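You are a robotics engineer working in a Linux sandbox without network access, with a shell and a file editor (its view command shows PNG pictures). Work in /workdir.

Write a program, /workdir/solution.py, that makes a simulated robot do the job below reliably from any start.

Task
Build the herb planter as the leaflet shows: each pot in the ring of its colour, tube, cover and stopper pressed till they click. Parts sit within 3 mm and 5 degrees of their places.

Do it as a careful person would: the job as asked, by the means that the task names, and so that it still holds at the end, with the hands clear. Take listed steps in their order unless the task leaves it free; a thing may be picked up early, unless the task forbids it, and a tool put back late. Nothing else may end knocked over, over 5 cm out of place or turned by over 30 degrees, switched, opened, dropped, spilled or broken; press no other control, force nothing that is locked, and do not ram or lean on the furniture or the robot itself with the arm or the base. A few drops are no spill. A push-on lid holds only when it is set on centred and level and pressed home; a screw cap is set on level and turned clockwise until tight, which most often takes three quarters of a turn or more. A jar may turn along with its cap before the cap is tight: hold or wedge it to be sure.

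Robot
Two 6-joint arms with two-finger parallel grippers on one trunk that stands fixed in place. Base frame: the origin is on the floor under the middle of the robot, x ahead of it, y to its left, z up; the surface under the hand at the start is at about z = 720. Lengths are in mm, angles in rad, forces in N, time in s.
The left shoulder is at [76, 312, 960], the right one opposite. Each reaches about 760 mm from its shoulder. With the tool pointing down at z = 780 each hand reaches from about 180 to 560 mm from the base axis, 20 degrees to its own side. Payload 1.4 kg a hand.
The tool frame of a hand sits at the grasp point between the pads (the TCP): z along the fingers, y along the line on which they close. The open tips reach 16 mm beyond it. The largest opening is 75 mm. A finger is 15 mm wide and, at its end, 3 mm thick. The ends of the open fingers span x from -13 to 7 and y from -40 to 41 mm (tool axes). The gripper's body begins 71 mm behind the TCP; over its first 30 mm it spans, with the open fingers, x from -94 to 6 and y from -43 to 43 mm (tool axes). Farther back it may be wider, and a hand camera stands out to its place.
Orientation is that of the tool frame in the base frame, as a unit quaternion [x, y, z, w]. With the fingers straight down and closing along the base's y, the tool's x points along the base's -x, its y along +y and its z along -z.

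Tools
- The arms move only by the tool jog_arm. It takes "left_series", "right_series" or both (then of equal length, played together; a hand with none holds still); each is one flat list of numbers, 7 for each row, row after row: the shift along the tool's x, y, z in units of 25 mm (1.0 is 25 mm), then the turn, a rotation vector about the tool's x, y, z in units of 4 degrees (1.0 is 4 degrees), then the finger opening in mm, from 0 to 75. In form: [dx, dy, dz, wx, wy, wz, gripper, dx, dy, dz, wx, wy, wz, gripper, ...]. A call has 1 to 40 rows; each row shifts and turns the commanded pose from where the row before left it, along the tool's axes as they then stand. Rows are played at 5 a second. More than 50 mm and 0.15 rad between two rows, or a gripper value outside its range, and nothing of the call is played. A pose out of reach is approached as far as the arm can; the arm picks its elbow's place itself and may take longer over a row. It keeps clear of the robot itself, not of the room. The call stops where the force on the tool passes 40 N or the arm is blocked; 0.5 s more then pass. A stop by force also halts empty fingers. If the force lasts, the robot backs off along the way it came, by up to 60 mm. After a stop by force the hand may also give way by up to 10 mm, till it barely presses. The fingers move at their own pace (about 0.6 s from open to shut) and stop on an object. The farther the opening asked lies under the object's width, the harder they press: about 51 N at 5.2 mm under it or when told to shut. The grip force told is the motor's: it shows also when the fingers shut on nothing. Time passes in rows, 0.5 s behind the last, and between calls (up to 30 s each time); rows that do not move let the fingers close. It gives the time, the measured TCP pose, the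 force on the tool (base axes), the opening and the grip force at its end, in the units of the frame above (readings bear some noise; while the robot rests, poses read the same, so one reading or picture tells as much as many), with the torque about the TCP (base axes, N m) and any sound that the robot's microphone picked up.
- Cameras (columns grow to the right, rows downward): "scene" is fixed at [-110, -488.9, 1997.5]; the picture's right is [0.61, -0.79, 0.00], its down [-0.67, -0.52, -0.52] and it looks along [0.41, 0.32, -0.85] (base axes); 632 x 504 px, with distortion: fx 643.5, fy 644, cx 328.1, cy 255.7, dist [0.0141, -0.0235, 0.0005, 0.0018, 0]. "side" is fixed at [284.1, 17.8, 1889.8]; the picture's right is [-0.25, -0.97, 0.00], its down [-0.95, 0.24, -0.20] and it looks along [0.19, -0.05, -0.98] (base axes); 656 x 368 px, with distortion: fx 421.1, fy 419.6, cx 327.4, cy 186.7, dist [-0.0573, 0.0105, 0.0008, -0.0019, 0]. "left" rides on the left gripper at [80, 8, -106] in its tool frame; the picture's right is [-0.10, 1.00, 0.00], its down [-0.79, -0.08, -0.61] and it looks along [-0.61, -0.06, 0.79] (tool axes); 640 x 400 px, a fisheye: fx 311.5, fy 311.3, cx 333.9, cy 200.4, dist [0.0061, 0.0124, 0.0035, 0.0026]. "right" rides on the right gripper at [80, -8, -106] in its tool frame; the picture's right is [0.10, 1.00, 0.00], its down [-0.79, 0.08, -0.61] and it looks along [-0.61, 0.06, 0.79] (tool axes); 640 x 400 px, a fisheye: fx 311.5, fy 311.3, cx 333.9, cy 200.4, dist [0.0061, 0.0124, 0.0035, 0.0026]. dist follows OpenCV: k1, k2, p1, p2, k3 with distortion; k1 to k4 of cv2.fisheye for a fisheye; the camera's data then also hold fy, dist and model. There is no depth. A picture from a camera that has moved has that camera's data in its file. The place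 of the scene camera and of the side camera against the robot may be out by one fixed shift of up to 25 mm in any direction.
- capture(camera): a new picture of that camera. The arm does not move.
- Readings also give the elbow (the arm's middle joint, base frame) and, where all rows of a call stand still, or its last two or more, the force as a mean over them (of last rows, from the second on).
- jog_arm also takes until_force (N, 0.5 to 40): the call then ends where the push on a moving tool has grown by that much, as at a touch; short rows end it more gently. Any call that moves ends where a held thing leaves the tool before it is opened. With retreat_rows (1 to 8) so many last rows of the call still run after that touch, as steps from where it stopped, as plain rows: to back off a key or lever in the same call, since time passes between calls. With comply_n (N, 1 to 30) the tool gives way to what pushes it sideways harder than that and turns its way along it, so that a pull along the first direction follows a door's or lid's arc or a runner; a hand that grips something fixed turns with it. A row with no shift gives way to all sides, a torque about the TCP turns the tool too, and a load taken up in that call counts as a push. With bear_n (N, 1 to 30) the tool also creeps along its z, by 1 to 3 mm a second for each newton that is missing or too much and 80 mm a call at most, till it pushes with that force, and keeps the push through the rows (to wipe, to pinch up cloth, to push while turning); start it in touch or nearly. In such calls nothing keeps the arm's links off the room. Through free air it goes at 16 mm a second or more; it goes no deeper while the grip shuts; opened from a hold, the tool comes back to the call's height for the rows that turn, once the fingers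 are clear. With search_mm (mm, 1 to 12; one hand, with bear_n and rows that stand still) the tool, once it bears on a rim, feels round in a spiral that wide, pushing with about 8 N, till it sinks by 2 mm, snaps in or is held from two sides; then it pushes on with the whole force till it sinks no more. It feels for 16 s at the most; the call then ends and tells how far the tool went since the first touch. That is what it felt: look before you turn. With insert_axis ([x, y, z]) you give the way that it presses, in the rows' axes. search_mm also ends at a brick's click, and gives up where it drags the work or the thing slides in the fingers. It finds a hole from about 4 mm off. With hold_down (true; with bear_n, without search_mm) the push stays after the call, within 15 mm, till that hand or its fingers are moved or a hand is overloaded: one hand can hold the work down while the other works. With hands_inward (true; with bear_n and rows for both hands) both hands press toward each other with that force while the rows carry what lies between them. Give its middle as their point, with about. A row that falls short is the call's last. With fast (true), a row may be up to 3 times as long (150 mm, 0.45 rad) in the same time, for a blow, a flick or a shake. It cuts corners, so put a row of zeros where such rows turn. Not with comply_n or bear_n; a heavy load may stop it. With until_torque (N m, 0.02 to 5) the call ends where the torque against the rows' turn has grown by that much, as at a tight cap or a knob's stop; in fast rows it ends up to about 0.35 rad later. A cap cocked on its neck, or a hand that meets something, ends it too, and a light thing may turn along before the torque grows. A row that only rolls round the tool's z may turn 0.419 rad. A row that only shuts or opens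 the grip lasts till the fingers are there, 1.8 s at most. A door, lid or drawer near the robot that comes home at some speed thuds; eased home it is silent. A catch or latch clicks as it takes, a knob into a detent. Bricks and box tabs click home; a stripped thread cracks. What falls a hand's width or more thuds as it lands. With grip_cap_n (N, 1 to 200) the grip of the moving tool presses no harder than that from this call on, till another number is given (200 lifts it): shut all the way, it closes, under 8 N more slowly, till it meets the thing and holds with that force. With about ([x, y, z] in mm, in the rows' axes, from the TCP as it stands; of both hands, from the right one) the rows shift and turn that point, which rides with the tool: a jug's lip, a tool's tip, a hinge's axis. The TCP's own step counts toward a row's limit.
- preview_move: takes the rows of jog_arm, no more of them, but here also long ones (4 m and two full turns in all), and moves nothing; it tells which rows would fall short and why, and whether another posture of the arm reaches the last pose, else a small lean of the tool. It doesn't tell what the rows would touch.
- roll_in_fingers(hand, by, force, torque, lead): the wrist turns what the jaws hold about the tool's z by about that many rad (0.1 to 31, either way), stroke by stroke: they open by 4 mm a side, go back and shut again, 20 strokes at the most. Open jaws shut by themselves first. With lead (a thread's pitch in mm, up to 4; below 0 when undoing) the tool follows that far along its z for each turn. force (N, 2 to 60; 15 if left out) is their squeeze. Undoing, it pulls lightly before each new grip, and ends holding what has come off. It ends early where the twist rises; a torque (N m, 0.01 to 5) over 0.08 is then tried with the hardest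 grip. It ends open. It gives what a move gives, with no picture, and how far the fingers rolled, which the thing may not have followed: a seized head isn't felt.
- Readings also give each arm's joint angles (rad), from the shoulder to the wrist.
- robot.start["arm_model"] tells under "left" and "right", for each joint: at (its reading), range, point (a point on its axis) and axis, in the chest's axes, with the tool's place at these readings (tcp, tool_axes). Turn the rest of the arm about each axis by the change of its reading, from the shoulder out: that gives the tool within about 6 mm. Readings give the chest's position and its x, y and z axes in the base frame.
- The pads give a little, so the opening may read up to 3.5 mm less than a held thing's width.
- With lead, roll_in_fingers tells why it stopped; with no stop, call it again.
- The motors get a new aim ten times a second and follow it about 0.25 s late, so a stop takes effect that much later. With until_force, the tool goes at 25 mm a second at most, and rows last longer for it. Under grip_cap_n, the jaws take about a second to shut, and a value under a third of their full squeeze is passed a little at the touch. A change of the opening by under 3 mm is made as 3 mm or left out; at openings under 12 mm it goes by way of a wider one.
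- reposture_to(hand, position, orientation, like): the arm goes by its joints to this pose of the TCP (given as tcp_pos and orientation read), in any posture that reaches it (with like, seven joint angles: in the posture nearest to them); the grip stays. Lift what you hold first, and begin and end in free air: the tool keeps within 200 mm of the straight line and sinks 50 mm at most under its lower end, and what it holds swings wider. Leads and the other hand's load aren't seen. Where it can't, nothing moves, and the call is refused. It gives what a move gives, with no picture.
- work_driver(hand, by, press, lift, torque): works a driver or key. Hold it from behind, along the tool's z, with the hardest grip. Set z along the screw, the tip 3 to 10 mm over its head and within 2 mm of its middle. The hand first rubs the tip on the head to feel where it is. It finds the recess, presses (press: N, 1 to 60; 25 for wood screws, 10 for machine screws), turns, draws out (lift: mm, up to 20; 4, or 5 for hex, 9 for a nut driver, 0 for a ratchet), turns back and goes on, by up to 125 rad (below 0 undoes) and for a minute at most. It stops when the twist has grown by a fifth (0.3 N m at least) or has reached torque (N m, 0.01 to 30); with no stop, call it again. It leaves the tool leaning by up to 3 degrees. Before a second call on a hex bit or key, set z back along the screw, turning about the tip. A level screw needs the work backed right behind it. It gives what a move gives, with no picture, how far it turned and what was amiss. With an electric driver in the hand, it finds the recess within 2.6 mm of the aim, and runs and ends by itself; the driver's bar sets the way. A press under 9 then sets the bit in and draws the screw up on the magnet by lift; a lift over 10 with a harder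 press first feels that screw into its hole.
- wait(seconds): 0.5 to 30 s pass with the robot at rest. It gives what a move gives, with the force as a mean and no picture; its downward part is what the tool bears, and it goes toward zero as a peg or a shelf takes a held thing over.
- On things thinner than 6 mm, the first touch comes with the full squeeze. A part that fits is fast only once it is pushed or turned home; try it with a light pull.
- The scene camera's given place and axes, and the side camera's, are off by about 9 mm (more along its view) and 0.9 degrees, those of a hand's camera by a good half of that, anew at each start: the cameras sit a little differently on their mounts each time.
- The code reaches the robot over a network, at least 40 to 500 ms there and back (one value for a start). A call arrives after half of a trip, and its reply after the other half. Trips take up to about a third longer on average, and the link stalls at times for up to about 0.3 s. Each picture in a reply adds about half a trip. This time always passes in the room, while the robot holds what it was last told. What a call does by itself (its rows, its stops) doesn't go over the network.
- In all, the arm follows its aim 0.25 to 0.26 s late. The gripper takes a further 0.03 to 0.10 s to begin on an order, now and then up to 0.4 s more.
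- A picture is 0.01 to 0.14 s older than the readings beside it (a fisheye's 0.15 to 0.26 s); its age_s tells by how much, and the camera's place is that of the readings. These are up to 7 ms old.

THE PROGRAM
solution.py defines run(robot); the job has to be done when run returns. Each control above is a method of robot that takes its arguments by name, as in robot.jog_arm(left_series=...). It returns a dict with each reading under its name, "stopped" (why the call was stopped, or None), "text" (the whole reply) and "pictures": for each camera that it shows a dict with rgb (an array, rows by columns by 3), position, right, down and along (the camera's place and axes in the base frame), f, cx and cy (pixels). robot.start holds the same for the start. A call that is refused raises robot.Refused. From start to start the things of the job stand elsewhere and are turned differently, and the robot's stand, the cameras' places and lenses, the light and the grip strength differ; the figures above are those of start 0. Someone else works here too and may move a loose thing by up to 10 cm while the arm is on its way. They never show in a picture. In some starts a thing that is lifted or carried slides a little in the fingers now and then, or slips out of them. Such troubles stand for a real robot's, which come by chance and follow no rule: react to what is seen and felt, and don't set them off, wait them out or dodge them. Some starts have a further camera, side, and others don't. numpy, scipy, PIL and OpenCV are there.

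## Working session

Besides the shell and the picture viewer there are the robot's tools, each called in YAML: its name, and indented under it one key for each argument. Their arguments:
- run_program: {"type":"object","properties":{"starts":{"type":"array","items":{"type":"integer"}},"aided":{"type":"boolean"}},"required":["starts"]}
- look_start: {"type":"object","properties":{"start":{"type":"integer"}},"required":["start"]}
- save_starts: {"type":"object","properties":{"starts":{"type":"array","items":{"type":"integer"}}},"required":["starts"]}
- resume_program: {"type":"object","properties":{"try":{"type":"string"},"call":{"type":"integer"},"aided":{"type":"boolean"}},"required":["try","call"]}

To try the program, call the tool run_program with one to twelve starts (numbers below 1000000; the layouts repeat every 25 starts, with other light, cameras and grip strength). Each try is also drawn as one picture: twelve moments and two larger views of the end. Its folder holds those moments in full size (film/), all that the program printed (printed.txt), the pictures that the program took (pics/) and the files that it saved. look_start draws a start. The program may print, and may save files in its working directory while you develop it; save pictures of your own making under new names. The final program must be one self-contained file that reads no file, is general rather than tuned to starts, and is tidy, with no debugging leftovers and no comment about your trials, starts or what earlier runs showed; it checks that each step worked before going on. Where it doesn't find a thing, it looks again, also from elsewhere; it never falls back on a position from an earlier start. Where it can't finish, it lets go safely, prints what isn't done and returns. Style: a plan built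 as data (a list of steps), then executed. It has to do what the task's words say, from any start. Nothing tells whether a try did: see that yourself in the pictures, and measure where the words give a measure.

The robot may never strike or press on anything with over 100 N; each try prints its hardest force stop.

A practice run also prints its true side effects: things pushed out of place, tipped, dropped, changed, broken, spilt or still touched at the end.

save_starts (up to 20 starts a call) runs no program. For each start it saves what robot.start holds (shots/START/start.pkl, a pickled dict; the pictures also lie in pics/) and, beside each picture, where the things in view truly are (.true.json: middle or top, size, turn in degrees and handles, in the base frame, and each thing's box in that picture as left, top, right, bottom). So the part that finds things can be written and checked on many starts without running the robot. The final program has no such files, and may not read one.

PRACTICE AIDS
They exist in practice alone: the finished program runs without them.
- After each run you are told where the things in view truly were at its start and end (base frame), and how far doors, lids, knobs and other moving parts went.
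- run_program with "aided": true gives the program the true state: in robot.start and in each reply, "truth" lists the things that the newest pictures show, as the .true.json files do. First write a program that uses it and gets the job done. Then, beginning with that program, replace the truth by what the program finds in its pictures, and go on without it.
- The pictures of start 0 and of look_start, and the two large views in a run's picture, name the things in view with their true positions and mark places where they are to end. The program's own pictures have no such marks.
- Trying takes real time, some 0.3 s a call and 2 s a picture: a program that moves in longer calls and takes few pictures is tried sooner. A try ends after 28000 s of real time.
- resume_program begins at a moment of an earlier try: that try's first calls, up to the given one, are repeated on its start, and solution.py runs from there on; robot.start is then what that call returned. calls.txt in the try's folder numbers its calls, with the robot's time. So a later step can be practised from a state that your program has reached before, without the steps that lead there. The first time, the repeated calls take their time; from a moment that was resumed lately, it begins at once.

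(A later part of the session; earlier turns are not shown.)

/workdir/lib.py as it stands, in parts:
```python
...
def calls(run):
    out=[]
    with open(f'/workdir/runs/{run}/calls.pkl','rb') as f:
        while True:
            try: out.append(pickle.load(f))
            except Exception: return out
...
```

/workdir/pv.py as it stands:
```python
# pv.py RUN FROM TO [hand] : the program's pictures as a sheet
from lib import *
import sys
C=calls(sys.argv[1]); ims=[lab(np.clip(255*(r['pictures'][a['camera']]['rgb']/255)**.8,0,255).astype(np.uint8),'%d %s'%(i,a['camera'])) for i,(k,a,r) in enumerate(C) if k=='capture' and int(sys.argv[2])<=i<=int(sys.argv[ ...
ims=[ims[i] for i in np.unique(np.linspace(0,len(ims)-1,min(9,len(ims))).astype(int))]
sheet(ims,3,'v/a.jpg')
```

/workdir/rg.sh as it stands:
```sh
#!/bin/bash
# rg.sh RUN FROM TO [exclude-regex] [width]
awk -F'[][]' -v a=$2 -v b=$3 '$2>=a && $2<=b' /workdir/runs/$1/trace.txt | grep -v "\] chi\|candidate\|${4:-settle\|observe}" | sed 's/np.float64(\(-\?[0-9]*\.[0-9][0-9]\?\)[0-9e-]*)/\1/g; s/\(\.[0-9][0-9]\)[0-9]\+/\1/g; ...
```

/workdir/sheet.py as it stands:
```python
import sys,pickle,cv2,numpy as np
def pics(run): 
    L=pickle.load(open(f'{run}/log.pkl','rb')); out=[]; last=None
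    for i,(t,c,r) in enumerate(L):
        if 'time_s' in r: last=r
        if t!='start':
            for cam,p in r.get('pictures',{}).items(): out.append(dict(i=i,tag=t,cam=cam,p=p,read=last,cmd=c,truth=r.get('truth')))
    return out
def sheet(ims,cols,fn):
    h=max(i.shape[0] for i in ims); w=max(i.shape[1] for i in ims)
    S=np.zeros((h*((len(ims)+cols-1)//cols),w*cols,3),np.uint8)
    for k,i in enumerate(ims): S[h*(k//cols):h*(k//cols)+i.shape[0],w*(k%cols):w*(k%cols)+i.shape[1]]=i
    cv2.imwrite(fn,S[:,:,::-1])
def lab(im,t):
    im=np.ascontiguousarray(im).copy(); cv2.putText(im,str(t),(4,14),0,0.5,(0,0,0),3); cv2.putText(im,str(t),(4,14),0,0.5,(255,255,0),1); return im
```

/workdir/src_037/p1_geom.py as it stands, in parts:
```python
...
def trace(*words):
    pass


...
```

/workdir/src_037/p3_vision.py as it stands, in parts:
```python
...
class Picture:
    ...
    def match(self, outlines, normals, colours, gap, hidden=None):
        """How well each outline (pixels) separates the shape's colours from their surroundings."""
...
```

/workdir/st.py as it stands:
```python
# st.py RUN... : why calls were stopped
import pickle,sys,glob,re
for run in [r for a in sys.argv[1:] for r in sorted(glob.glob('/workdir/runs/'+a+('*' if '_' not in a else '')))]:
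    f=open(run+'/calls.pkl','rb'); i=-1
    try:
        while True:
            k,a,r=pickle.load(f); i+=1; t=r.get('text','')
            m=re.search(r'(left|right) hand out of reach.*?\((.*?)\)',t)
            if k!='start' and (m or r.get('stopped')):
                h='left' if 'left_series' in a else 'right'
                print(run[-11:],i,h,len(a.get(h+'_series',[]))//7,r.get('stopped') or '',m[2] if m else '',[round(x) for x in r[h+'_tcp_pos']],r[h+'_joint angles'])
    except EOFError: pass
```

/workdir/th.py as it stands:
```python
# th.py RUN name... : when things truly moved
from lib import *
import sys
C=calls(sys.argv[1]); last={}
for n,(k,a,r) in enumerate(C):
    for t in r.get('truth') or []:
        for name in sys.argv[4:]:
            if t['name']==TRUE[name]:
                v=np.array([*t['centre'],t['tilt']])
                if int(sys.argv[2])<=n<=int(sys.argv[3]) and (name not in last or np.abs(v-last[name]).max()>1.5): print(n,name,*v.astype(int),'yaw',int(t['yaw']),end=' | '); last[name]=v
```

run_program:
  starts: [45,41,39,55,71,29,31,34,35,37,40,42]
  aided: true

```text
start 45: the program ran to its end; ended at 1524 s after 952 calls; force stops 0; side effects: none; picture: runs/038_start45/film.png
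truly, at the start (base frame, mm): teal planter middle [549.0, -16.0, 755.0], turned -89.0 degrees; planter deck middle [385.0, -200.0, 751.0], turned -98.0 degrees; basil pot middle [418.0, 74.0, 746.0], turned -165.0 degrees; purple basil pot middle [357.0, 247.0, 777.0], turned 118.0 degrees; oregano pot middle [581.0, 179.0, 776.0], turned 69.0 degrees; level float middle [517.0, -331.0, 779.0], turned -93.0 degrees; gauge tube middle [407.0, -367.0, 745.0], turned 56.0 degrees; gauge cover middle [573.0, -281.0, 747.0], turned 124.0 degrees; filler stopper middle [331.0, 382.0, 741.0], turned 3.0 degrees; herb pot board middle [435.0, 290.0, 725.0], turned -89.0 degrees; planter parts board middle [437.0, -317.0, 734.0], turned -93.0 degrees
truly, at the end (base frame, mm): teal planter middle [387.0, -33.0, 755.0], turned -89.0 degrees; planter deck middle [387.0, -32.0, 803.0], turned -89.0 degrees; basil pot middle [370.0, 16.0, 800.0], turned 162.0 degrees; purple basil pot middle [371.0, -51.0, 799.0], turned 44.0 degrees; oregano pot middle [372.0, -118.0, 798.0], turned 11.0 degrees; level float middle [408.0, 68.0, 790.0], turned -48.0 degrees; gauge tube middle [408.0, 68.0, 780.0], turned -29.0 degrees; gauge cover middle [408.0, 68.0, 838.0], turned 47.0 degrees; filler stopper middle [358.0, 68.0, 800.0], turned -100.0 degrees; planter parts board middle [437.0, -317.0, 734.0], turned -93.0 degrees; herb pot board middle [435.0, 290.0, 725.0], turned -89.0 degrees; red towel middle [499.0, 552.0, 742.0], its own corners [[456.0, 447.0, 746.0], [588.0, 487.0, 723.0], [509.0, 514.0, 780.0], [400.0, 660.0, 723.0]], 19% lying open
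draw the planter near: the left arm was stopped on its way
The planter is built.

start 41: the program ran to its end; ended at 1174 s after 806 calls; force stops 0; side effects: none; picture: runs/038_start41/film.png
truly, at the start (base frame, mm): teal planter middle [541.0, -6.0, 755.0], turned -89.0 degrees; planter deck middle [360.0, -329.0, 751.0], turned 121.0 degrees; basil pot middle [525.0, 391.0, 778.0], turned 82.0 degrees; purple basil pot middle [596.0, 332.0, 777.0], turned 175.0 degrees; oregano pot middle [332.0, 289.0, 776.0], turned 53.0 degrees; level float middle [513.0, -311.0, 779.0], turned -93.0 degrees; gauge tube middle [554.0, -364.0, 745.0], turned -142.0 degrees; gauge cover middle [548.0, -251.0, 747.0], turned -32.0 degrees; filler stopper middle [453.0, 348.0, 741.0], turned 100.0 degrees; herb pot board middle [465.0, 291.0, 725.0], turned -91.0 degrees; planter parts board middle [433.0, -297.0, 734.0], turned -93.0 degrees; red towel middle [499.0, 552.0, 742.0], its own corners [[456.0, 447.0, 746.0], [588.0, 487.0, 723.0], [509.0, 514.0, 780.0], [400.0, 660.0, 723.0]], 19% lying open
truly, at the end (base frame, mm): teal planter middle [372.0, -5.0, 755.0], turned -92.0 degrees; planter deck middle [372.0, -5.0, 803.0], turned -92.0 degrees; basil pot middle [359.0, 43.0, 800.0], turned 123.0 degrees; purple basil pot middle [356.0, -23.0, 799.0], turned 128.0 degrees; oregano pot middle [354.0, -91.0, 798.0], turned 18.0 degrees; level float middle [398.0, 94.0, 790.0], turned -26.0 degrees; gauge tube middle [397.0, 94.0, 780.0], turned -2.0 degrees; gauge cover middle [397.0, 94.0, 838.0], turned 58.0 degrees; filler stopper middle [347.0, 96.0, 800.0], turned 99.0 degrees; planter parts board middle [433.0, -297.0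, 734.0], turned -93.0 degrees; herb pot board middle [465.0, 291.0, 725.0], turned -91.0 degrees; red towel middle [499.0, 552.0, 742.0], its own corners [[456.0, 447.0, 746.0], [588.0, 487.0, 723.0], [509.0, 514.0, 780.0], [400.0, 660.0, 723.0]], 19% lying open
The planter is built.

start 39: the program ran to its end; ended at 1394 s after 944 calls; force stops 0; side effects: none; picture: runs/038_start39/film.png
truly, at the start (base frame, mm): teal planter middle [515.0, -50.0, 755.0], turned -90.0 degrees; planter deck middle [263.0, -396.0, 750.0], turned 94.0 degrees; basil pot middle [470.0, 201.0, 778.0], turned 169.0 degrees; purple basil pot middle [331.0, 312.0, 777.0], turned 61.0 degrees; oregano pot middle [623.0, 328.0, 746.0], turned -98.0 degrees; level float middle [469.0, -343.0, 779.0], turned -86.0 degrees; gauge tube middle [508.0, -292.0, 745.0], turned 164.0 degrees; gauge cover middle [283.0, -231.0, 747.0], turned -38.0 degrees; filler stopper middle [344.0, 166.0, 741.0], turned 141.0 degrees; red towel middle [449.0, 502.0, 742.0], its own corners [[406.0, 397.0, 746.0], [538.0, 437.0, 723.0], [459.0, 464.0, 780.0], [350.0, 610.0, 723.0]], 19% lying open; planter parts board middle [388.0, -339.0, 734.0], turned -86.0 degrees; herb pot board middle [405.0, 240.0, 725.0], turned -90.0 degrees
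truly, at the end (base frame, mm): teal planter middle [405.0, -41.0, 755.0], turned -92.0 degrees; planter deck middle [406.0, -42.0, 803.0], turned -92.0 degrees; basil pot middle [391.0, 6.0, 800.0], turned 166.0 degrees; purple basil pot middle [390.0, -61.0, 799.0], turned -59.0 degrees; oregano pot middle [386.0, -128.0, 798.0], turned 174.0 degrees; level float middle [431.0, 57.0, 790.0], turned 20.0 degrees; gauge tube middle [431.0, 57.0, 780.0], turned 42.0 degrees; gauge cover middle [431.0, 57.0, 838.0], turned -140.0 degrees; filler stopper middle [381.0, 59.0, 800.0], turned -8.0 degrees; planter parts board middle [388.0, -339.0, 734.0], turned -86.0 degrees; red towel middle [449.0, 502.0, 742.0], its own corners [[406.0, 397.0, 746.0], [538.0, 437.0, 723.0], [459.0, 464.0, 780.0], [350.0, 610.0, 723.0]], 19% lying open; herb pot board middle [405.0, 240.0, 725.0], turned -90.0 degrees
lay the deck into the planter: the planter is not where it was
The planter is built.

start 55: the program ran to its end; ended at 1279 s after 923 calls; force stops 0; side effects: none; picture: runs/038_start55/film.png
truly, at the start (base frame, mm): teal planter middle [546.0, -6.0, 755.0], turned -84.0 degrees; planter deck middle [368.0, -274.0, 751.0], turned -93.0 degrees; basil pot middle [568.0, 169.0, 778.0], turned 94.0 degrees; purple basil pot middle [309.0, 219.0, 777.0], turned 119.0 degrees; oregano pot middle [347.0, 360.0, 776.0], turned -122.0 degrees; level float middle [516.0, -329.0, 779.0], turned -89.0 degrees; gauge tube middle [616.0, -408.0, 740.0], turned -87.0 degrees; gauge cover middle [509.0, -402.0, 747.0], turned -55.0 degrees; filler stopper middle [539.0, 369.0, 741.0], turned -150.0 degrees; planter parts board middle [436.0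, -321.0, 734.0], turned -89.0 degrees; herb pot board middle [455.0, 290.0, 725.0], turned -90.0 degrees
truly, at the end (base frame, mm): teal planter middle [393.0, 8.0, 755.0], turned -91.0 degrees; planter deck middle [392.0, 9.0, 803.0], turned -91.0 degrees; basil pot middle [376.0, 58.0, 800.0], turned 79.0 degrees; purple basil pot middle [376.0, -9.0, 799.0], turned 0.0 degrees; oregano pot middle [374.0, -76.0, 798.0], turned -141.0 degrees; level float middle [416.0, 109.0, 790.0], turned -88.0 degrees; gauge tube middle [415.0, 109.0, 780.0], turned -31.0 degrees; gauge cover middle [415.0, 109.0, 838.0], turned -111.0 degrees; filler stopper middle [365.0, 110.0, 800.0], turned -136.0 degrees; planter parts board middle [436.0, -323.0, 734.0], turned -89.0 degrees; herb pot board middle [455.0, 290.0, 725.0], turned -90.0 degrees; red towel middle [499.0, 552.0, 742.0], its own corners [[456.0, 447.0, 746.0], [588.0, 487.0, 723.0], [509.0, 514.0, 780.0], [400.0, 659.0, 723.0]], 19% lying open
set the yellow pot in its ring: the yellow pot is not before the fingers
The planter is built.

start 71: the program ran to its end; ended at 1177 s after 828 calls; force stops 0; side effects: none; picture: runs/038_start71/film.png
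truly, at the start (base frame, mm): teal planter middle [591.0, 34.0, 755.0], turned -8.0 degrees; planter deck middle [469.0, -378.0, 751.0], turned -94.0 degrees; basil pot middle [506.0, 262.0, 778.0], turned 139.0 degrees; purple basil pot middle [548.0, 176.0, 777.0], turned 77.0 degrees; oregano pot middle [391.0, 153.0, 776.0], turned -43.0 degrees; level float middle [628.0, -399.0, 779.0], turned -94.0 degrees; gauge tube middle [671.0, -372.0, 745.0], turned -10.0 degrees; gauge cover middle [564.0, -343.0, 747.0], turned 45.0 degrees; filler stopper middle [415.0, 348.0, 741.0], turned 67.0 degrees; herb pot board middle [525.0, 281.0, 725.0], turned -88.0 degrees; planter parts board middle [549.0, -383.0, 734.0], turned -94.0 degrees
truly, at the end (base frame, mm): teal planter middle [426.0, -41.0, 755.0], turned -89.0 degrees; planter deck middle [426.0, -42.0, 803.0], turned -89.0 degrees; basil pot middle [410.0, 5.0, 800.0], turned 35.0 degrees; purple basil pot middle [411.0, -62.0, 799.0], turned 18.0 degrees; oregano pot middle [413.0, -128.0, 798.0], turned -121.0 degrees; level float middle [446.0, 59.0, 790.0], turned -78.0 degrees; gauge tube middle [447.0, 58.0, 780.0], turned 63.0 degrees; gauge cover middle [447.0, 58.0, 838.0], turned -115.0 degrees; filler stopper middle [397.0, 57.0, 800.0], turned -79.0 degrees; planter parts board middle [549.0, -383.0, 734.0], turned -94.0 degrees; herb pot board middle [525.0, 281.0, 725.0], turned -88.0 degrees; red towel middle [599.0, 552.0, 742.0], its own corners [[556.0, 447.0, 746.0], [688.0, 487.0, 723.0], [609.0, 514.0, 780.0], [500.0, 659.0, 723.0]], 19% lying open
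set the purple pot in its ring: the left arm was stopped on its way
The planter is built.

start 29: the program ran to its end; ended at 1382 s after 832 calls; force stops 0; side effects: none; picture: runs/038_start29/film.png
truly, at the start (base frame, mm): teal planter middle [551.0, -60.0, 755.0], turned -99.0 degrees; planter deck middle [444.0, -403.0, 751.0], turned -80.0 degrees; basil pot middle [553.0, 150.0, 778.0], turned -88.0 degrees; purple basil pot middle [380.0, 187.0, 777.0], turned 116.0 degrees; oregano pot middle [639.0, 231.0, 776.0], turned 167.0 degrees; level float middle [575.0, -389.0, 779.0], turned -90.0 degrees; gauge tube middle [559.0, -312.0, 745.0], turned 155.0 degrees; gauge cover middle [562.0, -250.0, 747.0], turned -162.0 degrees; filler stopper middle [558.0, 333.0, 741.0], turned 131.0 degrees; planter parts board middle [495.0, -379.0, 734.0], turned -90.0 degrees; herb pot board middle [508.0, 236.0, 725.0], turned -91.0 degrees
truly, at the end (base frame, mm): teal planter middle [396.0, -40.0, 755.0], turned -91.0 degrees; planter deck middle [396.0, -39.0, 803.0], turned -91.0 degrees; basil pot middle [381.0, 9.0, 800.0], turned -44.0 degrees; purple basil pot middle [380.0, -58.0, 799.0], turned 25.0 degrees; oregano pot middle [378.0, -124.0, 798.0], turned 105.0 degrees; level float middle [419.0, 60.0, 790.0], turned 4.0 degrees; gauge tube middle [419.0, 60.0, 780.0], turned 60.0 degrees; gauge cover middle [419.0, 60.0, 838.0], turned 86.0 degrees; filler stopper middle [369.0, 61.0, 800.0], turned 41.0 degrees; planter parts board middle [495.0, -379.0, 734.0], turned -90.0 degrees; red towel middle [549.0, 502.0, 742.0], its own corners [[506.0, 397.0, 746.0], [638.0, 437.0, 723.0], [559.0, 464.0, 780.0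], [450.0, 609.0, 723.0]], 19% lying open; herb pot board middle [508.0, 236.0, 725.0], turned -91.0 degrees
The planter is built.

start 31: the program ran to its end; ended at 967 s after 716 calls; force stops 0; side effects: none; picture: runs/038_start31/film.png
truly, at the start (base frame, mm): teal planter middle [519.0, -196.0, 755.0], turned -92.0 degrees; planter deck middle [365.0, -496.0, 751.0], turned -96.0 degrees; basil pot middle [310.0, 119.0, 778.0], turned 42.0 degrees; purple basil pot middle [558.0, 240.0, 777.0], turned 117.0 degrees; oregano pot middle [483.0, 37.0, 776.0], turned -73.0 degrees; level float middle [524.0, -522.0, 779.0], turned -96.0 degrees; gauge tube middle [578.0, -546.0, 745.0], turned 130.0 degrees; gauge cover middle [574.0, -426.0, 747.0], turned -85.0 degrees; filler stopper middle [416.0, 23.0, 741.0], turned -87.0 degrees; herb pot board middle [448.0, 143.0, 725.0], turned -89.0 degrees; planter parts board middle [445.0, -504.0, 734.0], turned -96.0 degrees; red towel middle [499.0, 402.0, 742.0], its own corners [[456.0, 297.0, 746.0], [588.0, 337.0, 723.0], [509.0, 364.0, 780.0], [400.0, 510.0, 723.0]], 19% lying open
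truly, at the end (base frame, mm): teal planter middle [397.0, -137.0, 755.0], turned -90.0 degrees; planter deck middle [397.0, -137.0, 803.0], turned -90.0 degrees; basil pot middle [382.0, -89.0, 800.0], turned 12.0 degrees; purple basil pot middle [381.0, -155.0, 799.0], turned 55.0 degrees; oregano pot middle [381.0, -223.0, 798.0], turned -48.0 degrees; level float middle [421.0, -37.0, 790.0], turned -40.0 degrees; gauge tube middle [420.0, -37.0, 780.0], turned 125.0 degrees; gauge cover middle [420.0, -37.0, 838.0], turned 136.0 degrees; filler stopper middle [370.0, -36.0, 800.0], turned -103.0 degrees; planter parts board middle [445.0, -504.0, 734.0], turned -96.0 degrees; red towel middle [499.0, 402.0, 742.0], its own corners [[456.0, 297.0, 746.0], [588.0, 337.0, 723.0], [509.0, 364.0, 780.0], [400.0, 510.0, 723.0]], 19% lying open; herb pot board middle [448.0, 143.0, 725.0], turned -89.0 degrees
The planter is built.

start 34: the program ran to its end; ended at 1529 s after 976 calls; force stops 0; side effects: none; picture: runs/038_start34/film.png
truly, at the start (base frame, mm): teal planter middle [544.0, -113.0, 755.0], turned -96.0 degrees; planter deck middle [368.0, -457.0, 751.0], turned -119.0 degrees; basil pot middle [531.0, 273.0, 778.0], turned 84.0 degrees; purple basil pot middle [503.0, 146.0, 777.0], turned -168.0 degrees; oregano pot middle [612.0, 101.0, 776.0], turned 153.0 degrees; level float middle [511.0, -424.0, 779.0], turned -92.0 degrees; gauge tube middle [571.0, -411.0, 745.0], turned 99.0 degrees; gauge cover middle [578.0, -319.0, 747.0], turned -129.0 degrees; filler stopper middle [358.0, 57.0, 741.0], turned -159.0 degrees; planter parts board middle [432.0, -411.0, 734.0], turned -92.0 degrees; red towel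 middle [499.0, 452.0, 742.0], its own corners [[456.0, 347.0, 746.0], [588.0, 387.0, 723.0], [509.0, 414.0, 780.0], [400.0, 559.0, 723.0]], 19% lying open; herb pot board middle [469.0, 183.0, 725.0], turned -90.0 degrees
truly, at the end (base frame, mm): teal planter middle [394.0, -121.0, 755.0], turned -90.0 degrees; planter deck middle [394.0, -121.0, 803.0], turned -90.0 degrees; basil pot middle [379.0, -74.0, 800.0], turned 68.0 degrees; purple basil pot middle [379.0, -141.0, 799.0], turned 27.0 degrees; oregano pot middle [378.0, -208.0, 798.0], turned 94.0 degrees; level float middle [416.0, -21.0, 790.0], turned -3.0 degrees; gauge tube middle [416.0, -21.0, 780.0], turned 58.0 degrees; gauge cover middle [416.0, -21.0, 838.0], turned 161.0 degrees; filler stopper middle [366.0, -21.0, 800.0], turned 126.0 degrees; planter parts board middle [432.0, -411.0, 734.0], turned -92.0 degrees; red towel middle [499.0, 452.0, 742.0], its own corners [[456.0, 347.0, 746.0], [588.0, 387.0, 723.0], [509.0, 414.0, 780.0], [400.0, 559.0, 723.0]], 19% lying open; herb pot board middle [469.0, 183.0, 725.0], turned -90.0 degrees
press the cover on: the cover is not before the fingers
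The planter is built.

start 35: the program ran to its end; ended at 1243 s after 925 calls; force stops 0; side effects: none; picture: runs/038_start35/film.png
truly, at the start (base frame, mm): teal planter middle [546.0, -49.0, 755.0], turned -83.0 degrees; planter deck middle [375.0, -388.0, 751.0], turned 81.0 degrees; basil pot middle [296.0, 216.0, 778.0], turned -118.0 degrees; purple basil pot middle [483.0, 165.0, 777.0], turned -28.0 degrees; oregano pot middle [384.0, 319.0, 776.0], turned 113.0 degrees; level float middle [528.0, -370.0, 779.0], turned -96.0 degrees; gauge tube middle [539.0, -420.0, 745.0], turned 73.0 degrees; gauge cover middle [477.0, -442.0, 747.0], turned 56.0 degrees; filler stopper middle [458.0, 296.0, 741.0], turned 148.0 degrees; herb pot board middle [438.0, 236.0, 725.0], turned -90.0 degrees; planter parts board middle [449.0, -352.0, 734.0], turned -96.0 degrees; red towel middle [499.0, 502.0, 742.0], its own corners [[456.0, 397.0, 746.0], [588.0, 437.0, 723.0], [509.0, 464.0, 780.0], [400.0, 609.0, 723.0]], 19% lying open
truly, at the end (base frame, mm): teal planter middle [381.0, -43.0, 755.0], turned -92.0 degrees; planter deck middle [382.0, -43.0, 803.0], turned -92.0 degrees; basil pot middle [368.0, 5.0, 800.0], turned 107.0 degrees; purple basil pot middle [365.0, -62.0, 799.0], turned -73.0 degrees; oregano pot middle [363.0, -129.0, 798.0], turned 4.0 degrees; level float middle [407.0, 55.0, 790.0], turned -84.0 degrees; gauge tube middle [407.0, 56.0, 780.0], turned 147.0 degrees; gauge cover middle [407.0, 56.0, 838.0], turned 52.0 degrees; filler stopper middle [357.0, 58.0, 800.0], turned 148.0 degrees; planter parts board middle [449.0, -352.0, 734.0], turned -96.0 degrees; red towel middle [499.0,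 502.0, 742.0], its own corners [[456.0, 397.0, 746.0], [588.0, 437.0, 723.0], [509.0, 464.0, 780.0], [400.0, 609.0, 723.0]], 19% lying open; herb pot board middle [438.0, 236.0, 725.0], turned -90.0 degrees
stand the float in the tube: the right arm was stopped on its way
press the cover on: the right arm was stopped on its way
The planter is built.

start 37: the program ran to its end; ended at 981 s after 719 calls; force stops 0; side effects: none; picture: runs/038_start37/film.png
truly, at the start (base frame, mm): teal planter middle [546.0, -13.0, 755.0], turned -93.0 degrees; planter deck middle [363.0, -328.0, 751.0], turned -102.0 degrees; basil pot middle [528.0, 385.0, 778.0], turned -91.0 degrees; purple basil pot middle [348.0, 269.0, 777.0], turned 134.0 degrees; oregano pot middle [405.0, 161.0, 776.0], turned 46.0 degrees; level float middle [530.0, -315.0, 779.0], turned -93.0 degrees; gauge tube middle [490.0, -373.0, 745.0], turned -60.0 degrees; gauge cover middle [538.0, -207.0, 747.0], turned -10.0 degrees; filler stopper middle [366.0, 400.0, 741.0], turned -101.0 degrees; planter parts board middle [451.0, -300.0, 734.0], turned -93.0 degrees; herb pot board middle [436.0, 291.0, 725.0], turned -91.0 degrees
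truly, at the end (base frame, mm): teal planter middle [391.0, -19.0, 755.0], turned -95.0 degrees; planter deck middle [392.0, -20.0, 803.0], turned -95.0 degrees; basil pot middle [380.0, 29.0, 800.0], turned -112.0 degrees; purple basil pot middle [375.0, -38.0, 799.0], turned -37.0 degrees; oregano pot middle [369.0, -104.0, 798.0], turned -79.0 degrees; level float middle [422.0, 78.0, 790.0], turned -42.0 degrees; gauge tube middle [422.0, 78.0, 780.0], turned -108.0 degrees; gauge cover middle [422.0, 78.0, 838.0], turned -106.0 degrees; filler stopper middle [372.0, 82.0, 800.0], turned -151.0 degrees; planter parts board middle [451.0, -300.0, 734.0], turned -93.0 degrees; herb pot board middle [436.0, 291.0, 725.0], turned -91.0 degrees; red towel middle [499.0, 552.0, 742.0], its own corners [[456.0, 447.0, 746.0], [588.0, 487.0, 723.0], [509.0, 514.0, 780.0], [400.0, 659.0, 723.0]], 19% lying open
The planter is built.

start 40: the program ran to its end; ended at 2210 s after 1366 calls; force stops 0; side effects: none; picture: runs/038_start40/film.png
truly, at the start (base frame, mm): teal planter middle [538.0, -74.0, 755.0], turned -95.0 degrees; planter deck middle [327.0, -264.0, 751.0], turned -92.0 degrees; basil pot middle [445.0, 233.0, 778.0], turned -27.0 degrees; purple basil pot middle [458.0, 110.0, 777.0], turned 13.0 degrees; oregano pot middle [376.0, 123.0, 776.0], turned -57.0 degrees; level float middle [513.0, -419.0, 779.0], turned -91.0 degrees; gauge tube middle [571.0, -295.0, 744.0], turned 46.0 degrees; gauge cover middle [465.0, -438.0, 747.0], turned 19.0 degrees; filler stopper middle [535.0, 257.0, 741.0], turned -19.0 degrees; herb pot board middle [455.0, 240.0, 725.0], turned -90.0 degrees; planter parts board middle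 [433.0, -407.0, 734.0], turned -91.0 degrees; red towel middle [499.0, 502.0, 742.0], its own corners [[456.0, 397.0, 746.0], [588.0, 437.0, 723.0], [509.0, 464.0, 780.0], [400.0, 609.0, 723.0]], 19% lying open
truly, at the end (base frame, mm): teal planter middle [391.0, -81.0, 755.0], turned -90.0 degrees; planter deck middle [391.0, -81.0, 803.0], turned -90.0 degrees; basil pot middle [445.0, 233.0, 778.0], turned -27.0 degrees; purple basil pot middle [458.0, 110.0, 777.0], turned 13.0 degrees; oregano pot middle [376.0, 123.0, 776.0], turned -57.0 degrees; level float middle [413.0, 20.0, 790.0], turned -6.0 degrees; gauge tube middle [413.0, 19.0, 780.0], turned 135.0 degrees; gauge cover middle [375.0, -36.0, 750.0], turned -49.0 degrees; filler stopper middle [363.0, 19.0, 800.0], turned 150.0 degrees; planter parts board middle [434.0, -407.0, 734.0], turned -91.0 degrees; red towel middle [499.0, 502.0, 742.0], its own corners [[456.0, 397.0, 746.0], [588.0, 437.0, 723.0], [509.0, 464.0, 780.0], [400.0, 609.0, 723.0]], 19% lying open; herb pot board middle [455.0, 240.0, 725.0], turned -90.0 degrees
press the cover on: the cover has left the fingers
press the cover on: the cover is not to be seen
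press the cover on: the cover is not to be seen
press the cover on: the cover is not to be seen
press the cover on: the cover is not to be seen
press the cover on: the cover is not to be seen
press the cover on: the cover is not to be seen
press the cover on: the cover is not to be seen
press the cover on: the cover is not to be seen
press the cover on: the cover is not to be seen
Not done: press the cover on; check that the deck is still down; set the orange pot in its ring; set the purple pot in its ring; set the yellow pot in its ring; check that the deck still lies flat; check that the pots still sit

start 42: the program ran to its end; ended at 1284 s after 857 calls; force stops 0; side effects: none; picture: runs/038_start42/film.png
truly, at the start (base frame, mm): teal planter middle [600.0, -52.0, 755.0], turned -88.0 degrees; planter deck middle [362.0, -249.0, 749.0], turned 92.0 degrees; basil pot middle [498.0, 133.0, 778.0], turned 86.0 degrees; purple basil pot middle [410.0, 130.0, 777.0], turned 127.0 degrees; oregano pot middle [604.0, 300.0, 776.0], turned 108.0 degrees; level float middle [571.0, -346.0, 779.0], turned -85.0 degrees; gauge tube middle [509.0, -273.0, 745.0], turned -4.0 degrees; gauge cover middle [508.0, -381.0, 747.0], turned -5.0 degrees; filler stopper middle [457.0, 265.0, 741.0], turned -123.0 degrees; herb pot board middle [505.0, 240.0, 725.0], turned -90.0 degrees; planter parts board middle [491.0, -343.0, 734.0], turned -85.0 degrees; red towel middle [549.0, 502.0, 742.0], its own corners [[506.0, 397.0, 746.0], [638.0, 437.0, 723.0], [559.0, 464.0, 780.0], [450.0, 609.0, 723.0]], 19% lying open
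truly, at the end (base frame, mm): teal planter middle [399.0, -56.0, 755.0], turned -85.0 degrees; planter deck middle [400.0, -55.0, 803.0], turned -85.0 degrees; basil pot middle [380.0, -8.0, 800.0], turned 156.0 degrees; purple basil pot middle [385.0, -76.0, 799.0], turned 74.0 degrees; oregano pot middle [391.0, -142.0, 798.0], turned 22.0 degrees; level float middle [413.0, 46.0, 790.0], turned -58.0 degrees; gauge tube middle [413.0, 46.0, 780.0], turned 65.0 degrees; gauge cover middle [413.0, 46.0, 838.0], turned -132.0 degrees; filler stopper middle [364.0, 42.0, 800.0], turned -103.0 degrees; planter parts board middle [491.0, -343.0, 734.0], turned -85.0 degrees; red towel middle [549.0, 502.0, 742.0], its own corners [[506.0, 397.0, 746.0], [638.0, 437.0, 723.0], [559.0, 464.0, 780.0], [450.0, 609.0, 723.0]], 19% lying open; herb pot board middle [505.0, 240.0, 725.0], turned -90.0 degrees
draw the planter near: the planter is not before the fingers
set the orange pot in its ring: the left arm was stopped on its way
The planter is built.
```

```bash
cd /workdir && export OMP_NUM_THREADS=1 && python sm.py 038 | cut -c1-420 && python st.py 038 | cut -c1-200; python th.py 038_start40 0 2000 cover
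```

```text
038_start29 find@42 | draw@79 | deck@142 fr p1 | stopper@214 fl p1 | tube@317 fr H p1 | float@380 fr p1 | chk@388 | cover@630 fl fl H p3 | chk@639 | orange@691 fl p1 | purple@742 fl p1 | yellow@796 fl p1 | chk@805 | chk@831 | end@832 | time 1777 cpu 128
038_start31 find@42 | draw@76 | deck@133 fr p1 | stopper@208 fr p1 | tube@352 fr H p2 | float@437 fr p3 | chk@445 | cover@521 fr p2 | chk@530 | orange@585 fr p1 | purple@632 fl p1 | yellow@683 fr p1 | chk@691 | chk@715 | end@716 | time 1396 cpu 109
038_start34 find@42 | draw@82 | deck@194 fr p3 | stopper@279 fr p2 | tube@445 fr H p3 | float@514 fr p2 | chk@522 | cover@697 fr H !559:fingers fr p4 | chk@706 | orange@760 fl p1 | purple@818 fl p1 | yellow@879 fl p1 | chk@888 | chk@975 fr p1 | end@976 | time 1856 cpu 125
038_start35 find@42 | draw@82 | deck@180 fr p3 | stopper@248 fl p1 | tube@365 fr H p3 | float@517 fr <390 left tool> !391:right arm was stopped on its w fr H p1 | chk@526 | cover@645 fr <553 left tool> !554:right arm was stopped on its w fr p2 | chk@654 | orange@736 fl p1 | purple@814 fl p1 | yellow@889 fl p1 | chk@898 | chk@924 | end@925 | time 1666 cpu 117
038_start37 find@42 | draw@76 | deck@137 fr p1 | stopper@212 fl p2 | tube@332 fr H p3 | float@398 fr p1 | chk@406 | cover@516 fr H p1 | chk@525 | orange@578 fl p1 | purple@632 fl p1 | yellow@683 fl p1 | chk@692 | chk@718 | end@719 | time 1412 cpu 109
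038_start39 find@42 | draw@77 | deck@307 fr fr !187:planter is not where it was fr p5 | stopper@372 fl p1 | tube@484 fr H p2 | float@551 fr p2 | chk@559 | cover@688 fr H P12 p2 | chk@697 | orange@749 fl p1 | purple@804 fl p1 | yellow@909 fl H p1 | chk@917 | chk@943 | end@944 | time 1812 cpu 147
038_start40 find@42 | draw@116 | deck@187 fr p1 | stopper@262 fl p1 | tube@378 fr H p3 | float@442 fr p1 | chk@450 | end@1366 fr H !503:fingers !599:cover is not to be seen !694:cover is not to be seen !790:cover is not to be seen !886:cover is not to be seen !981:cover is not to be seen !1077:cover is not to be seen !1173:cover is not to be seen !1269:cover is not to be seen !1365:cover is not to be seen | time 2294
038_start41 find@42 | draw@90 | deck@150 fr p1 | stopper@240 fl p2 | tube@373 fr H p2 | float@453 fr p2 | chk@461 | cover@581 fr H p3 | chk@590 | orange@652 fl p1 | purple@706 fl p1 | yellow@770 fl p2 | chk@779 | chk@805 | end@806 | time 1551 cpu 104
038_start42 find@42 | draw@132 !94:fingers | deck@192  p2 | stopper@258 fl p2 | tube@359 fr H p1 | float@428 fr p2 | chk@436 | cover@560 fr H p4 | chk@569 | orange@711 fl <598 left tool> !599:left arm was stopped on its wa fl H p1 | purple@767 fl p1 | yellow@820 fl p1 | chk@829 | chk@856 | end@857 | time 1714 cpu 135
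038_start45 find@42 | draw@259 <77 left tool> !78:left arm was stopped on its wa | deck@350  p4 | stopper@411 fl p1 | tube@504 fr H p1 | float@578 fr p3 | chk@586 | cover@690 fr H p1 | chk@699 | orange@803 fl H p1 | purple@854 fl p1 | yellow@917 fl p2 | chk@926 | chk@951 | end@952 | time 1912 cpu 144
038_start55 find@42 | draw@79 | deck@169 fr p2 | stopper@249 fl p1 | tube@362 fr H p2 | float@425 fr p1 | chk@433 | cover@626 fr fr <558 None stopped in row 9 (right hand): the arm was bl> P12 p2 | chk@634 | orange@718 fl p2 | purple@794 fl p1 | yellow@889 fl !806:fingers fl p1 | chk@897 | chk@922 | end@923 | time 1655 cpu 117
038_start71 find@41 | draw@79 | deck@144 fr p1 | stopper@213 fl p1 | tube@357 fr H p3 | float@455 fr p2 | chk@463 | cover@560 fr H p1 | chk@569 | orange@621 fl p1 | purple@718 fl <658 left tool> !659:left arm was stopped on its wa fl p2 | yellow@793 fr p1 | chk@801 | chk@827 | end@828 | time 1569 cpu 109
038_start35 390 right 17 stopped in row 7 (right hand): the held thing left the tool; the commanded pose is now the measured one  [507, -161, 935] [0.319, 0.611, 0.0, 1.204, 0.969, 1.677, 0.216]
038_start35 553 right 23 stopped in row 5 (right hand): the held thing left the tool; the commanded pose is now the measured one  [508, -338, 803] [-0.281, 0.752, 0.0, 1.593, 0.684, 1.297, 1.538]
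038_start39 649 left 5  row 1: the arm would meet the other arm; short by 6.0 mm and 0.017 rad [426, 51, 862] [0.422, 0.641, 0.0, 1.503, 0.92, 1.367, 1.621]
038_start42 598 left 13 stopped in row 4 (left hand): the held thing left the tool; the commanded pose is now the measured one  [456, 94, 938] [0.471, 0.649, 0.0, 1.114, 1.168, 1.691, 0.586]
038_start45 77 left 6 stopped in row 6 (left hand): the held thing left the tool; the commanded pose is now the measured one  [419, 90, 801] [0.485, 0.616, 0.0, 1.744, 0.585, 1.23, -1.094]
038_start55 558 right 9 stopped in row 9 (right hand): the arm was blocked; the commanded pose is now the measured one  [406, 106, 862] [0.813, 0.555, 0.0, 1.939, -0.361, 1.377, -0.101]
038_start71 658 left 7 stopped in row 7 (left hand): the held thing left the tool; the commanded pose is now the measured one  [541, 177, 841] [0.258, 0.913, 0.0, 1.047, 0.93, 1.648, 0.197]
0 cover 465 -438 747 90 yaw 19 | 77 cover 463 -440 746 90 yaw -134 | 472 cover 465 -439 746 90 yaw -132 | 473 cover 464 -438 797 90 yaw -132 | 476 cover 335 -104 904 36 yaw -95 | 480 cover 337 -104 903 36 yaw -95 | 499 cover 375 -36 750 180 yaw -49 | 
```

```bash
cd /workdir && export OMP_NUM_THREADS=1 && bash rg.sh 038_start40 452 505 "zzz" 200 | grep -v option; python - <<'E'
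from lib import *
C=calls('038_start40')
for n in range(476,504):
    k,a,r=C[n]
    if k!='capture':
        t=[x for x in r.get('truth') or [] if x['name']=='gauge cover']
        print(n,k,'L' if 'left_series' in a else '', 'R' if 'right_series' in a else '',np.round(r['left_tcp_pos']),r['left_gripper_width'],np.round(r['right_tcp_pos']),r['right_gripper_width'],r.get('heard'),t and (t[0]['centre'],t[0]['tilt']))
E
python pv.py 038_start40 477 503
```

```text
[454] observe right {'cover': 0.96, 'deck': 0.78}
[458] observe right {'cover': 0.84}
[458] fetch cover right -1.23 18 [ -0.72 0.66 -0.22 0.68 0.73 -0. 0.16 -0.15 -0.98 482.98 -440.62 756.53]
[462] observe right {'cover': 0.9}
[465] observe right {'cover': 0.97}
[468] settle right [-0.14 0.42 -0.64 0.26 0.13 0.03] [ 1.35 -1.15 -0.56]
[470] settle right [-0.14 0.53 -0.64 0.55 0.02 0.03] [-0.36 -0.95 -1.48]
[471] observe right {'cover': 0.87}
[471] take miss cover [-1.36 -1.65 1.14] 0 room 9.6
[472] gripped 31.9 52.3
[475] observe right {'cover': 0.95}
[475] in hand cover 0.94 [-1.4 0.03 -0.74 0.01 0.03 -0. ]
[475] meeting 1.26 [ -0.5 0.5 0.71 0.87 0.29 0.41 0. 0.82 -0.57 350. -110. 910. ] [ 0.22 0.51 -0.83 0.86 0.29 0.41 0.46 -0.81 -0.38 337.2 -86.85 920.26]
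[479] observe right {'cover': 0.76, 'deck': 0.95, 'purple pot': 0.93, 'yellow pot': 0.94, 'float': 0.86, 'tube': 0.95, 'stopper': 0.94}
[479] in hand cover 0.75 [-1.68 0.08 -0.64 0.01 0.05 0. ]
[483] observe left {'cover': 0.76, 'deck': 0.91}
[486] observe left {'cover': 0.76, 'deck': 0.92}
[489] settle left [-0.23 -0.21 -0.04 -1.03 -0.09 -0.11] [-0.06 -2.98 5.31]
[491] settle left [-0.34 -0.1 0.13 -0.74 0.02 -0.06] [-1.53 -1.92 2.05]
[493] settle left [ 0.06 -0.21 0.13 -0.11 -0.09 -0.23] [0.18 0.97 0.48]
[495] descent [-0.92 0.61 -0.51]
[496] observe left {'cover': 0.88}
[496] take miss cover [-1.66 -0.26 -0.88] 22 room 6.4
[497] gripped 37.4 52.5
[503] observe left {'cover': 0}
[503] in hand cover 0 [ 0.91 -0.04 1. -0. -0.01 0. ]
[503] TROUBLE press the cover on the cover has left the fingers 
476 jog_arm  R [265. 420. 968.] 51.7 [ 344. -118.  907.] 31.9 None ([335.0, -104.0, 904.0], 36)
477 wait   [265. 420. 968.] 51.7 [ 346. -118.  906.] 31.9 None ([336.0, -104.0, 903.0], 36)
478 wait   [266. 420. 968.] 51.7 [ 346. -118.  906.] 31.9 None ([336.0, -104.0, 903.0], 36)
480 jog_arm L  [304. -45. 928.] 51.7 [ 346. -117.  905.] 31.9 None ([337.0, -104.0, 903.0], 36)
481 wait   [306. -48. 933.] 51.7 [ 346. -117.  905.] 31.9 None ([337.0, -104.0, 903.0], 36)
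482 wait   [306. -48. 933.] 51.7 [ 346. -117.  905.] 31.9 None ([337.0, -104.0, 903.0], 36)
484 jog_arm L  [315. -68. 922.] 51.7 [ 346. -117.  905.] 31.9 None ([337.0, -104.0, 903.0], 36)
485 wait   [316. -69. 922.] 51.7 [ 346. -117.  905.] 31.9 None ([337.0, -104.0, 903.0], 36)
487 jog_arm L  [316. -71. 935.] 51.7 [ 346. -117.  905.] 31.9 None ([337.0, -104.0, 903.0], 36)
488 jog_arm L  [318. -73. 920.] 51.7 [ 346. -117.  905.] 31.9 None ([337.0, -104.0, 903.0], 36)
489 wait   [318. -73. 920.] 51.7 [ 346. -117.  905.] 31.9 None ([337.0, -104.0, 903.0], 36)
490 jog_arm L  [319. -74. 924.] 51.7 [ 346. -117.  905.] 31.9 None ([337.0, -104.0, 903.0], 36)
491 wait   [319. -74. 924.] 51.7 [ 346. -117.  905.] 31.9 None ([337.0, -104.0, 903.0], 36)
492 jog_arm L  [317. -77. 925.] 51.7 [ 346. -117.  905.] 31.9 None ([337.0, -104.0, 903.0], 36)
493 wait   [317. -77. 925.] 51.7 [ 346. -117.  905.] 31.9 None ([337.0, -104.0, 903.0], 36)
494 jog_arm L  [328. -93. 916.] 51.7 [ 346. -117.  905.] 31.9 None ([337.0, -103.0, 903.0], 36)
495 wait   [328. -94. 916.] 51.7 [ 346. -117.  905.] 31.9 None ([337.0, -103.0, 903.0], 36)
497 jog_arm L  [328. -94. 916.] 37.4 [ 346. -118.  905.] 31.9 None ([337.0, -104.0, 903.0], 36)
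498 jog_arm  R [328. -94. 916.] 37.4 [ 347. -117.  905.] 31.9 None ([337.0, -104.0, 903.0], 36)
499 jog_arm  R [328. -94. 916.] 38.4 [ 347. -117.  905.] 33.2 None ([375.0, -36.0, 750.0], 180)
500 jog_arm  R [ 327. -118.  948.] 38.4 [ 344. -147.  941.] 33.2 None ([375.0, -36.0, 750.0], 180)
501 jog_arm  R [ 331. -104.  927.] 0.0 [ 250. -418.  961.] 46.0 None ([375.0, -36.0, 750.0], 180)
502 wait   [ 331. -104.  927.] 0.0 [ 250. -418.  961.] 46.0 None ([375.0, -36.0, 750.0], 180)
```

View /workdir/v/a.jpg

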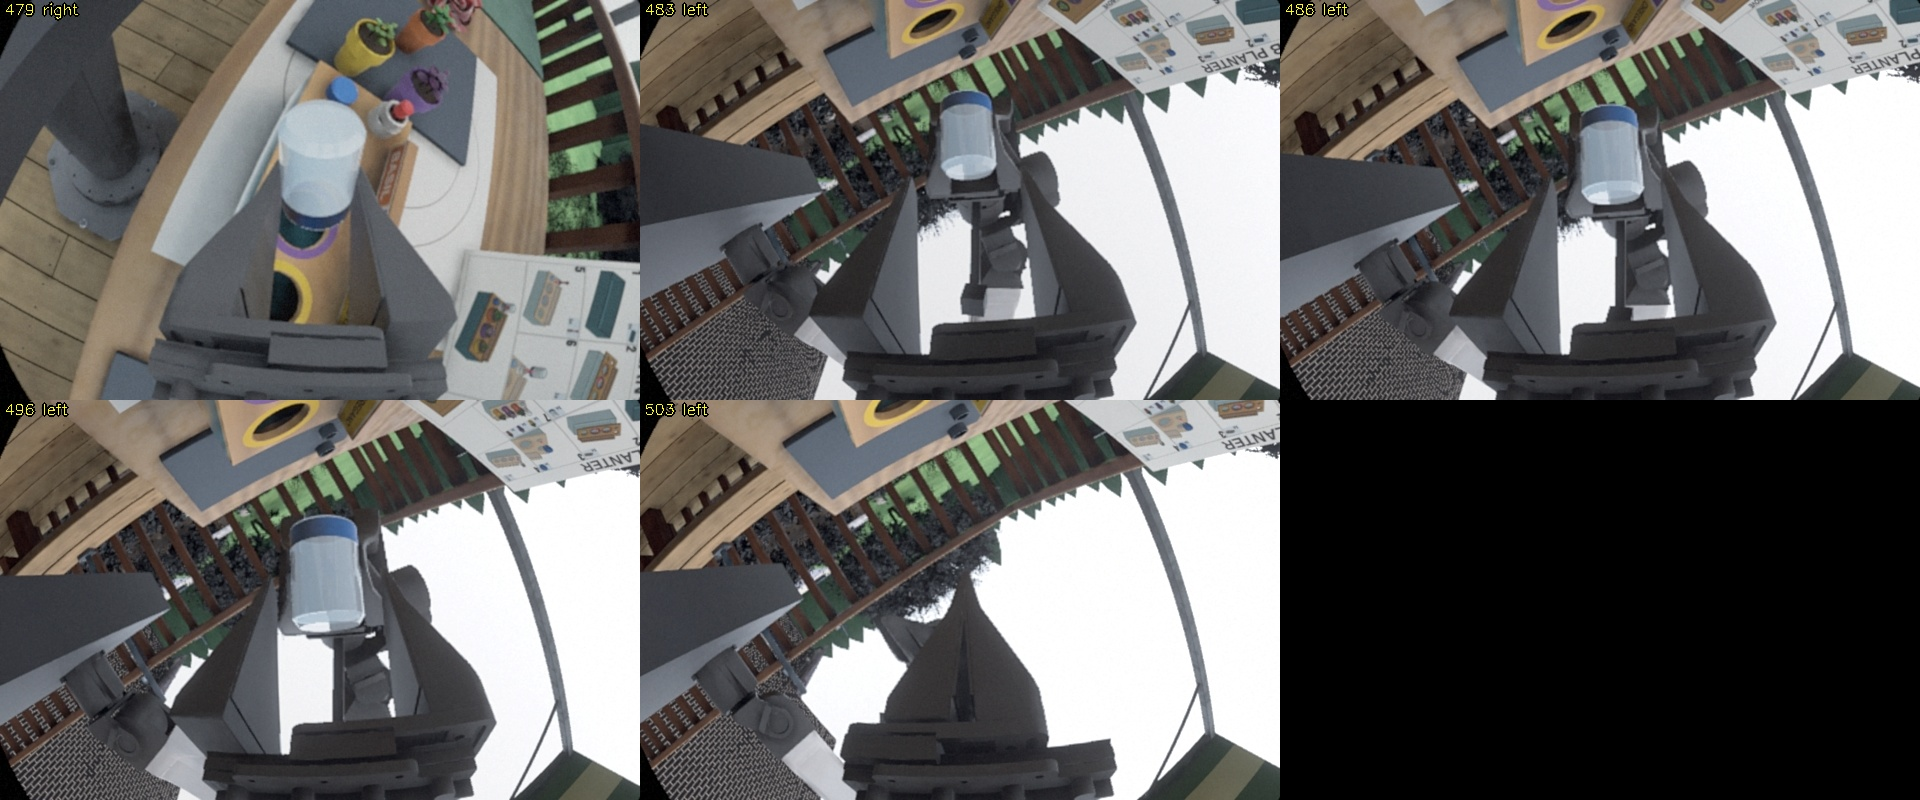

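```bash
cd /workdir && export OMP_NUM_THREADS=1 && python - <<'E'
import re,glob,collections
H=collections.defaultdict(list); N=collections.defaultdict(list)
for f in sorted(glob.glob('runs/0[23]*/trace.txt')):
    if int(f[5:8])<26: continue
    meet=False; name=None
    for l in open(f):
        m=re.match(r'\[(\d+)\] (\S+) ?(.*)',l)
        if not m: continue
        if m[2]=='meeting': meet=True
        if m[2]=='TROUBLE': meet=False
        if m[2]=='take': name=re.match(r'miss (.*?) \[',m[3])[1].split()[-1]; room=m[3].split()[-1]
        if m[2]=='gripped':
            (H if meet else N)[name].append(round(float(m[3].split()[0])*2)/2); meet=False
for D in (H,N):
    for k,v in D.items(): print(k,len(v),sorted(collections.Counter(v).items()))
    print()
E
grep -n "def jaws_shape" -A8 src/p2_shapes.py; grep -n "^FINGERS\|^PALM\|^CAMERA_MOUNT" -B1 -A3 src/p2_shapes.py; grep -n "def cover_shape" -A8 src/p2_shapes.py
```

```text
tube 58 [(29.5, 7), (30.0, 15), (30.5, 21), (31.0, 15)]
cover 46 [(32.0, 26), (32.5, 17), (33.0, 2), (37.5, 1)]
pot 18 [(52.5, 10), (53.0, 8)]
stopper 5 [(0.0, 5)]
float 1 [(12.0, 1)]

planter 63 [(0.0, 1), (4.5, 1), (5.0, 61)]
deck 78 [(12.5, 72), (20.0, 6)]
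stopper 66 [(25.0, 14), (25.5, 42), (26.0, 8), (27.5, 1), (28.0, 1)]
tube 64 [(23.0, 1), (23.5, 1), (24.0, 5), (24.5, 7), (25.0, 46), (25.5, 4)]
float 59 [(12.0, 49), (12.5, 7), (13.0, 2), (16.0, 1)]
cover 69 [(31.5, 10), (32.0, 42), (32.5, 15), (33.0, 2)]
pot 189 [(42.0, 2), (42.5, 6), (43.0, 7), (43.5, 6), (44.0, 2), (49.0, 1), (52.5, 40), (53.0, 103), (53.5, 19), (54.0, 1), (56.0, 2)]

257:def jaws_shape(opening):
258-    """Both fingers with the space between them."""
259-    return Shape([np.vstack([a + Y * opening / 2, b - Y * opening / 2]) for a, b in zip(finger_pieces(1), finger_pieces(-1))])
260-
261-
262-def open_fingers_shape(opening):
263-    """The edges that a hand camera sees of its own open fingers."""
264-    outer = [(5.24, 2.74, 16.13), (7.24, 6.33, -13.49), (8.13, 17.83, -43.2)]
265-    inner = [(4.77, 0.11, 15.96), (-5.75, 0.07, 15.96), (-18.34, 0.0, 1.28), (-42.29, 1.39, -27.0)]
275-
276:FINGERS = {side: Shape(finger_pieces(side)) for side in (1, -1)}
277:PALM = Shape([box((-10, 9), (-43, 43), (-72, -50)), box((-94, -60), (-43, 43), (-72, -45)),
278-              box((-94, 8), (-43, 43), (-82, -60)), apply(shift(-44), frustum(-200, 33, -80, 33, 8))])
279:CAMERA_MOUNT = Shape([box((64, 104), (-24, 24), (-136, -92)), box((-20, 80), (-20, 20), (-140, -112))])
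280-
281-FOREARM = Shape([np.vstack([box((-35, 35), (-38, 38), (-35, 35)), box((215, 275), (-35, 35), (30, 90))])])
282-WRIST = Shape([box((-35, 35), (-38, 38), (-105, 30))])
228:def cover_shape():
229-    profile = [(0, 16.6, "white"), (0.4, 17, "blue"), (10.5, 17, "white"), (45, 17, "white"), (49, 14, "white")]
230-    band = round_edge(Z * 10.5, 17, (0, 1), (1, 0), (1, 0), "blue", 2)
231-    return Lathe(profile, ("blue", (0, 0, 6), 16), extra_edges=[band], stands_on_top=True)
232-
233-
234-def stopper_shape():
235-    profile = [(0, 8.7), (1.3, 10), (9.3, 10), (9.3, 13.5), (21, 13.5), (23, 11)]
236-    return Lathe([(z, r, "blue") for z, r in profile], ("blue", (0, 0, 14), 11), stands_on_top=True)
```

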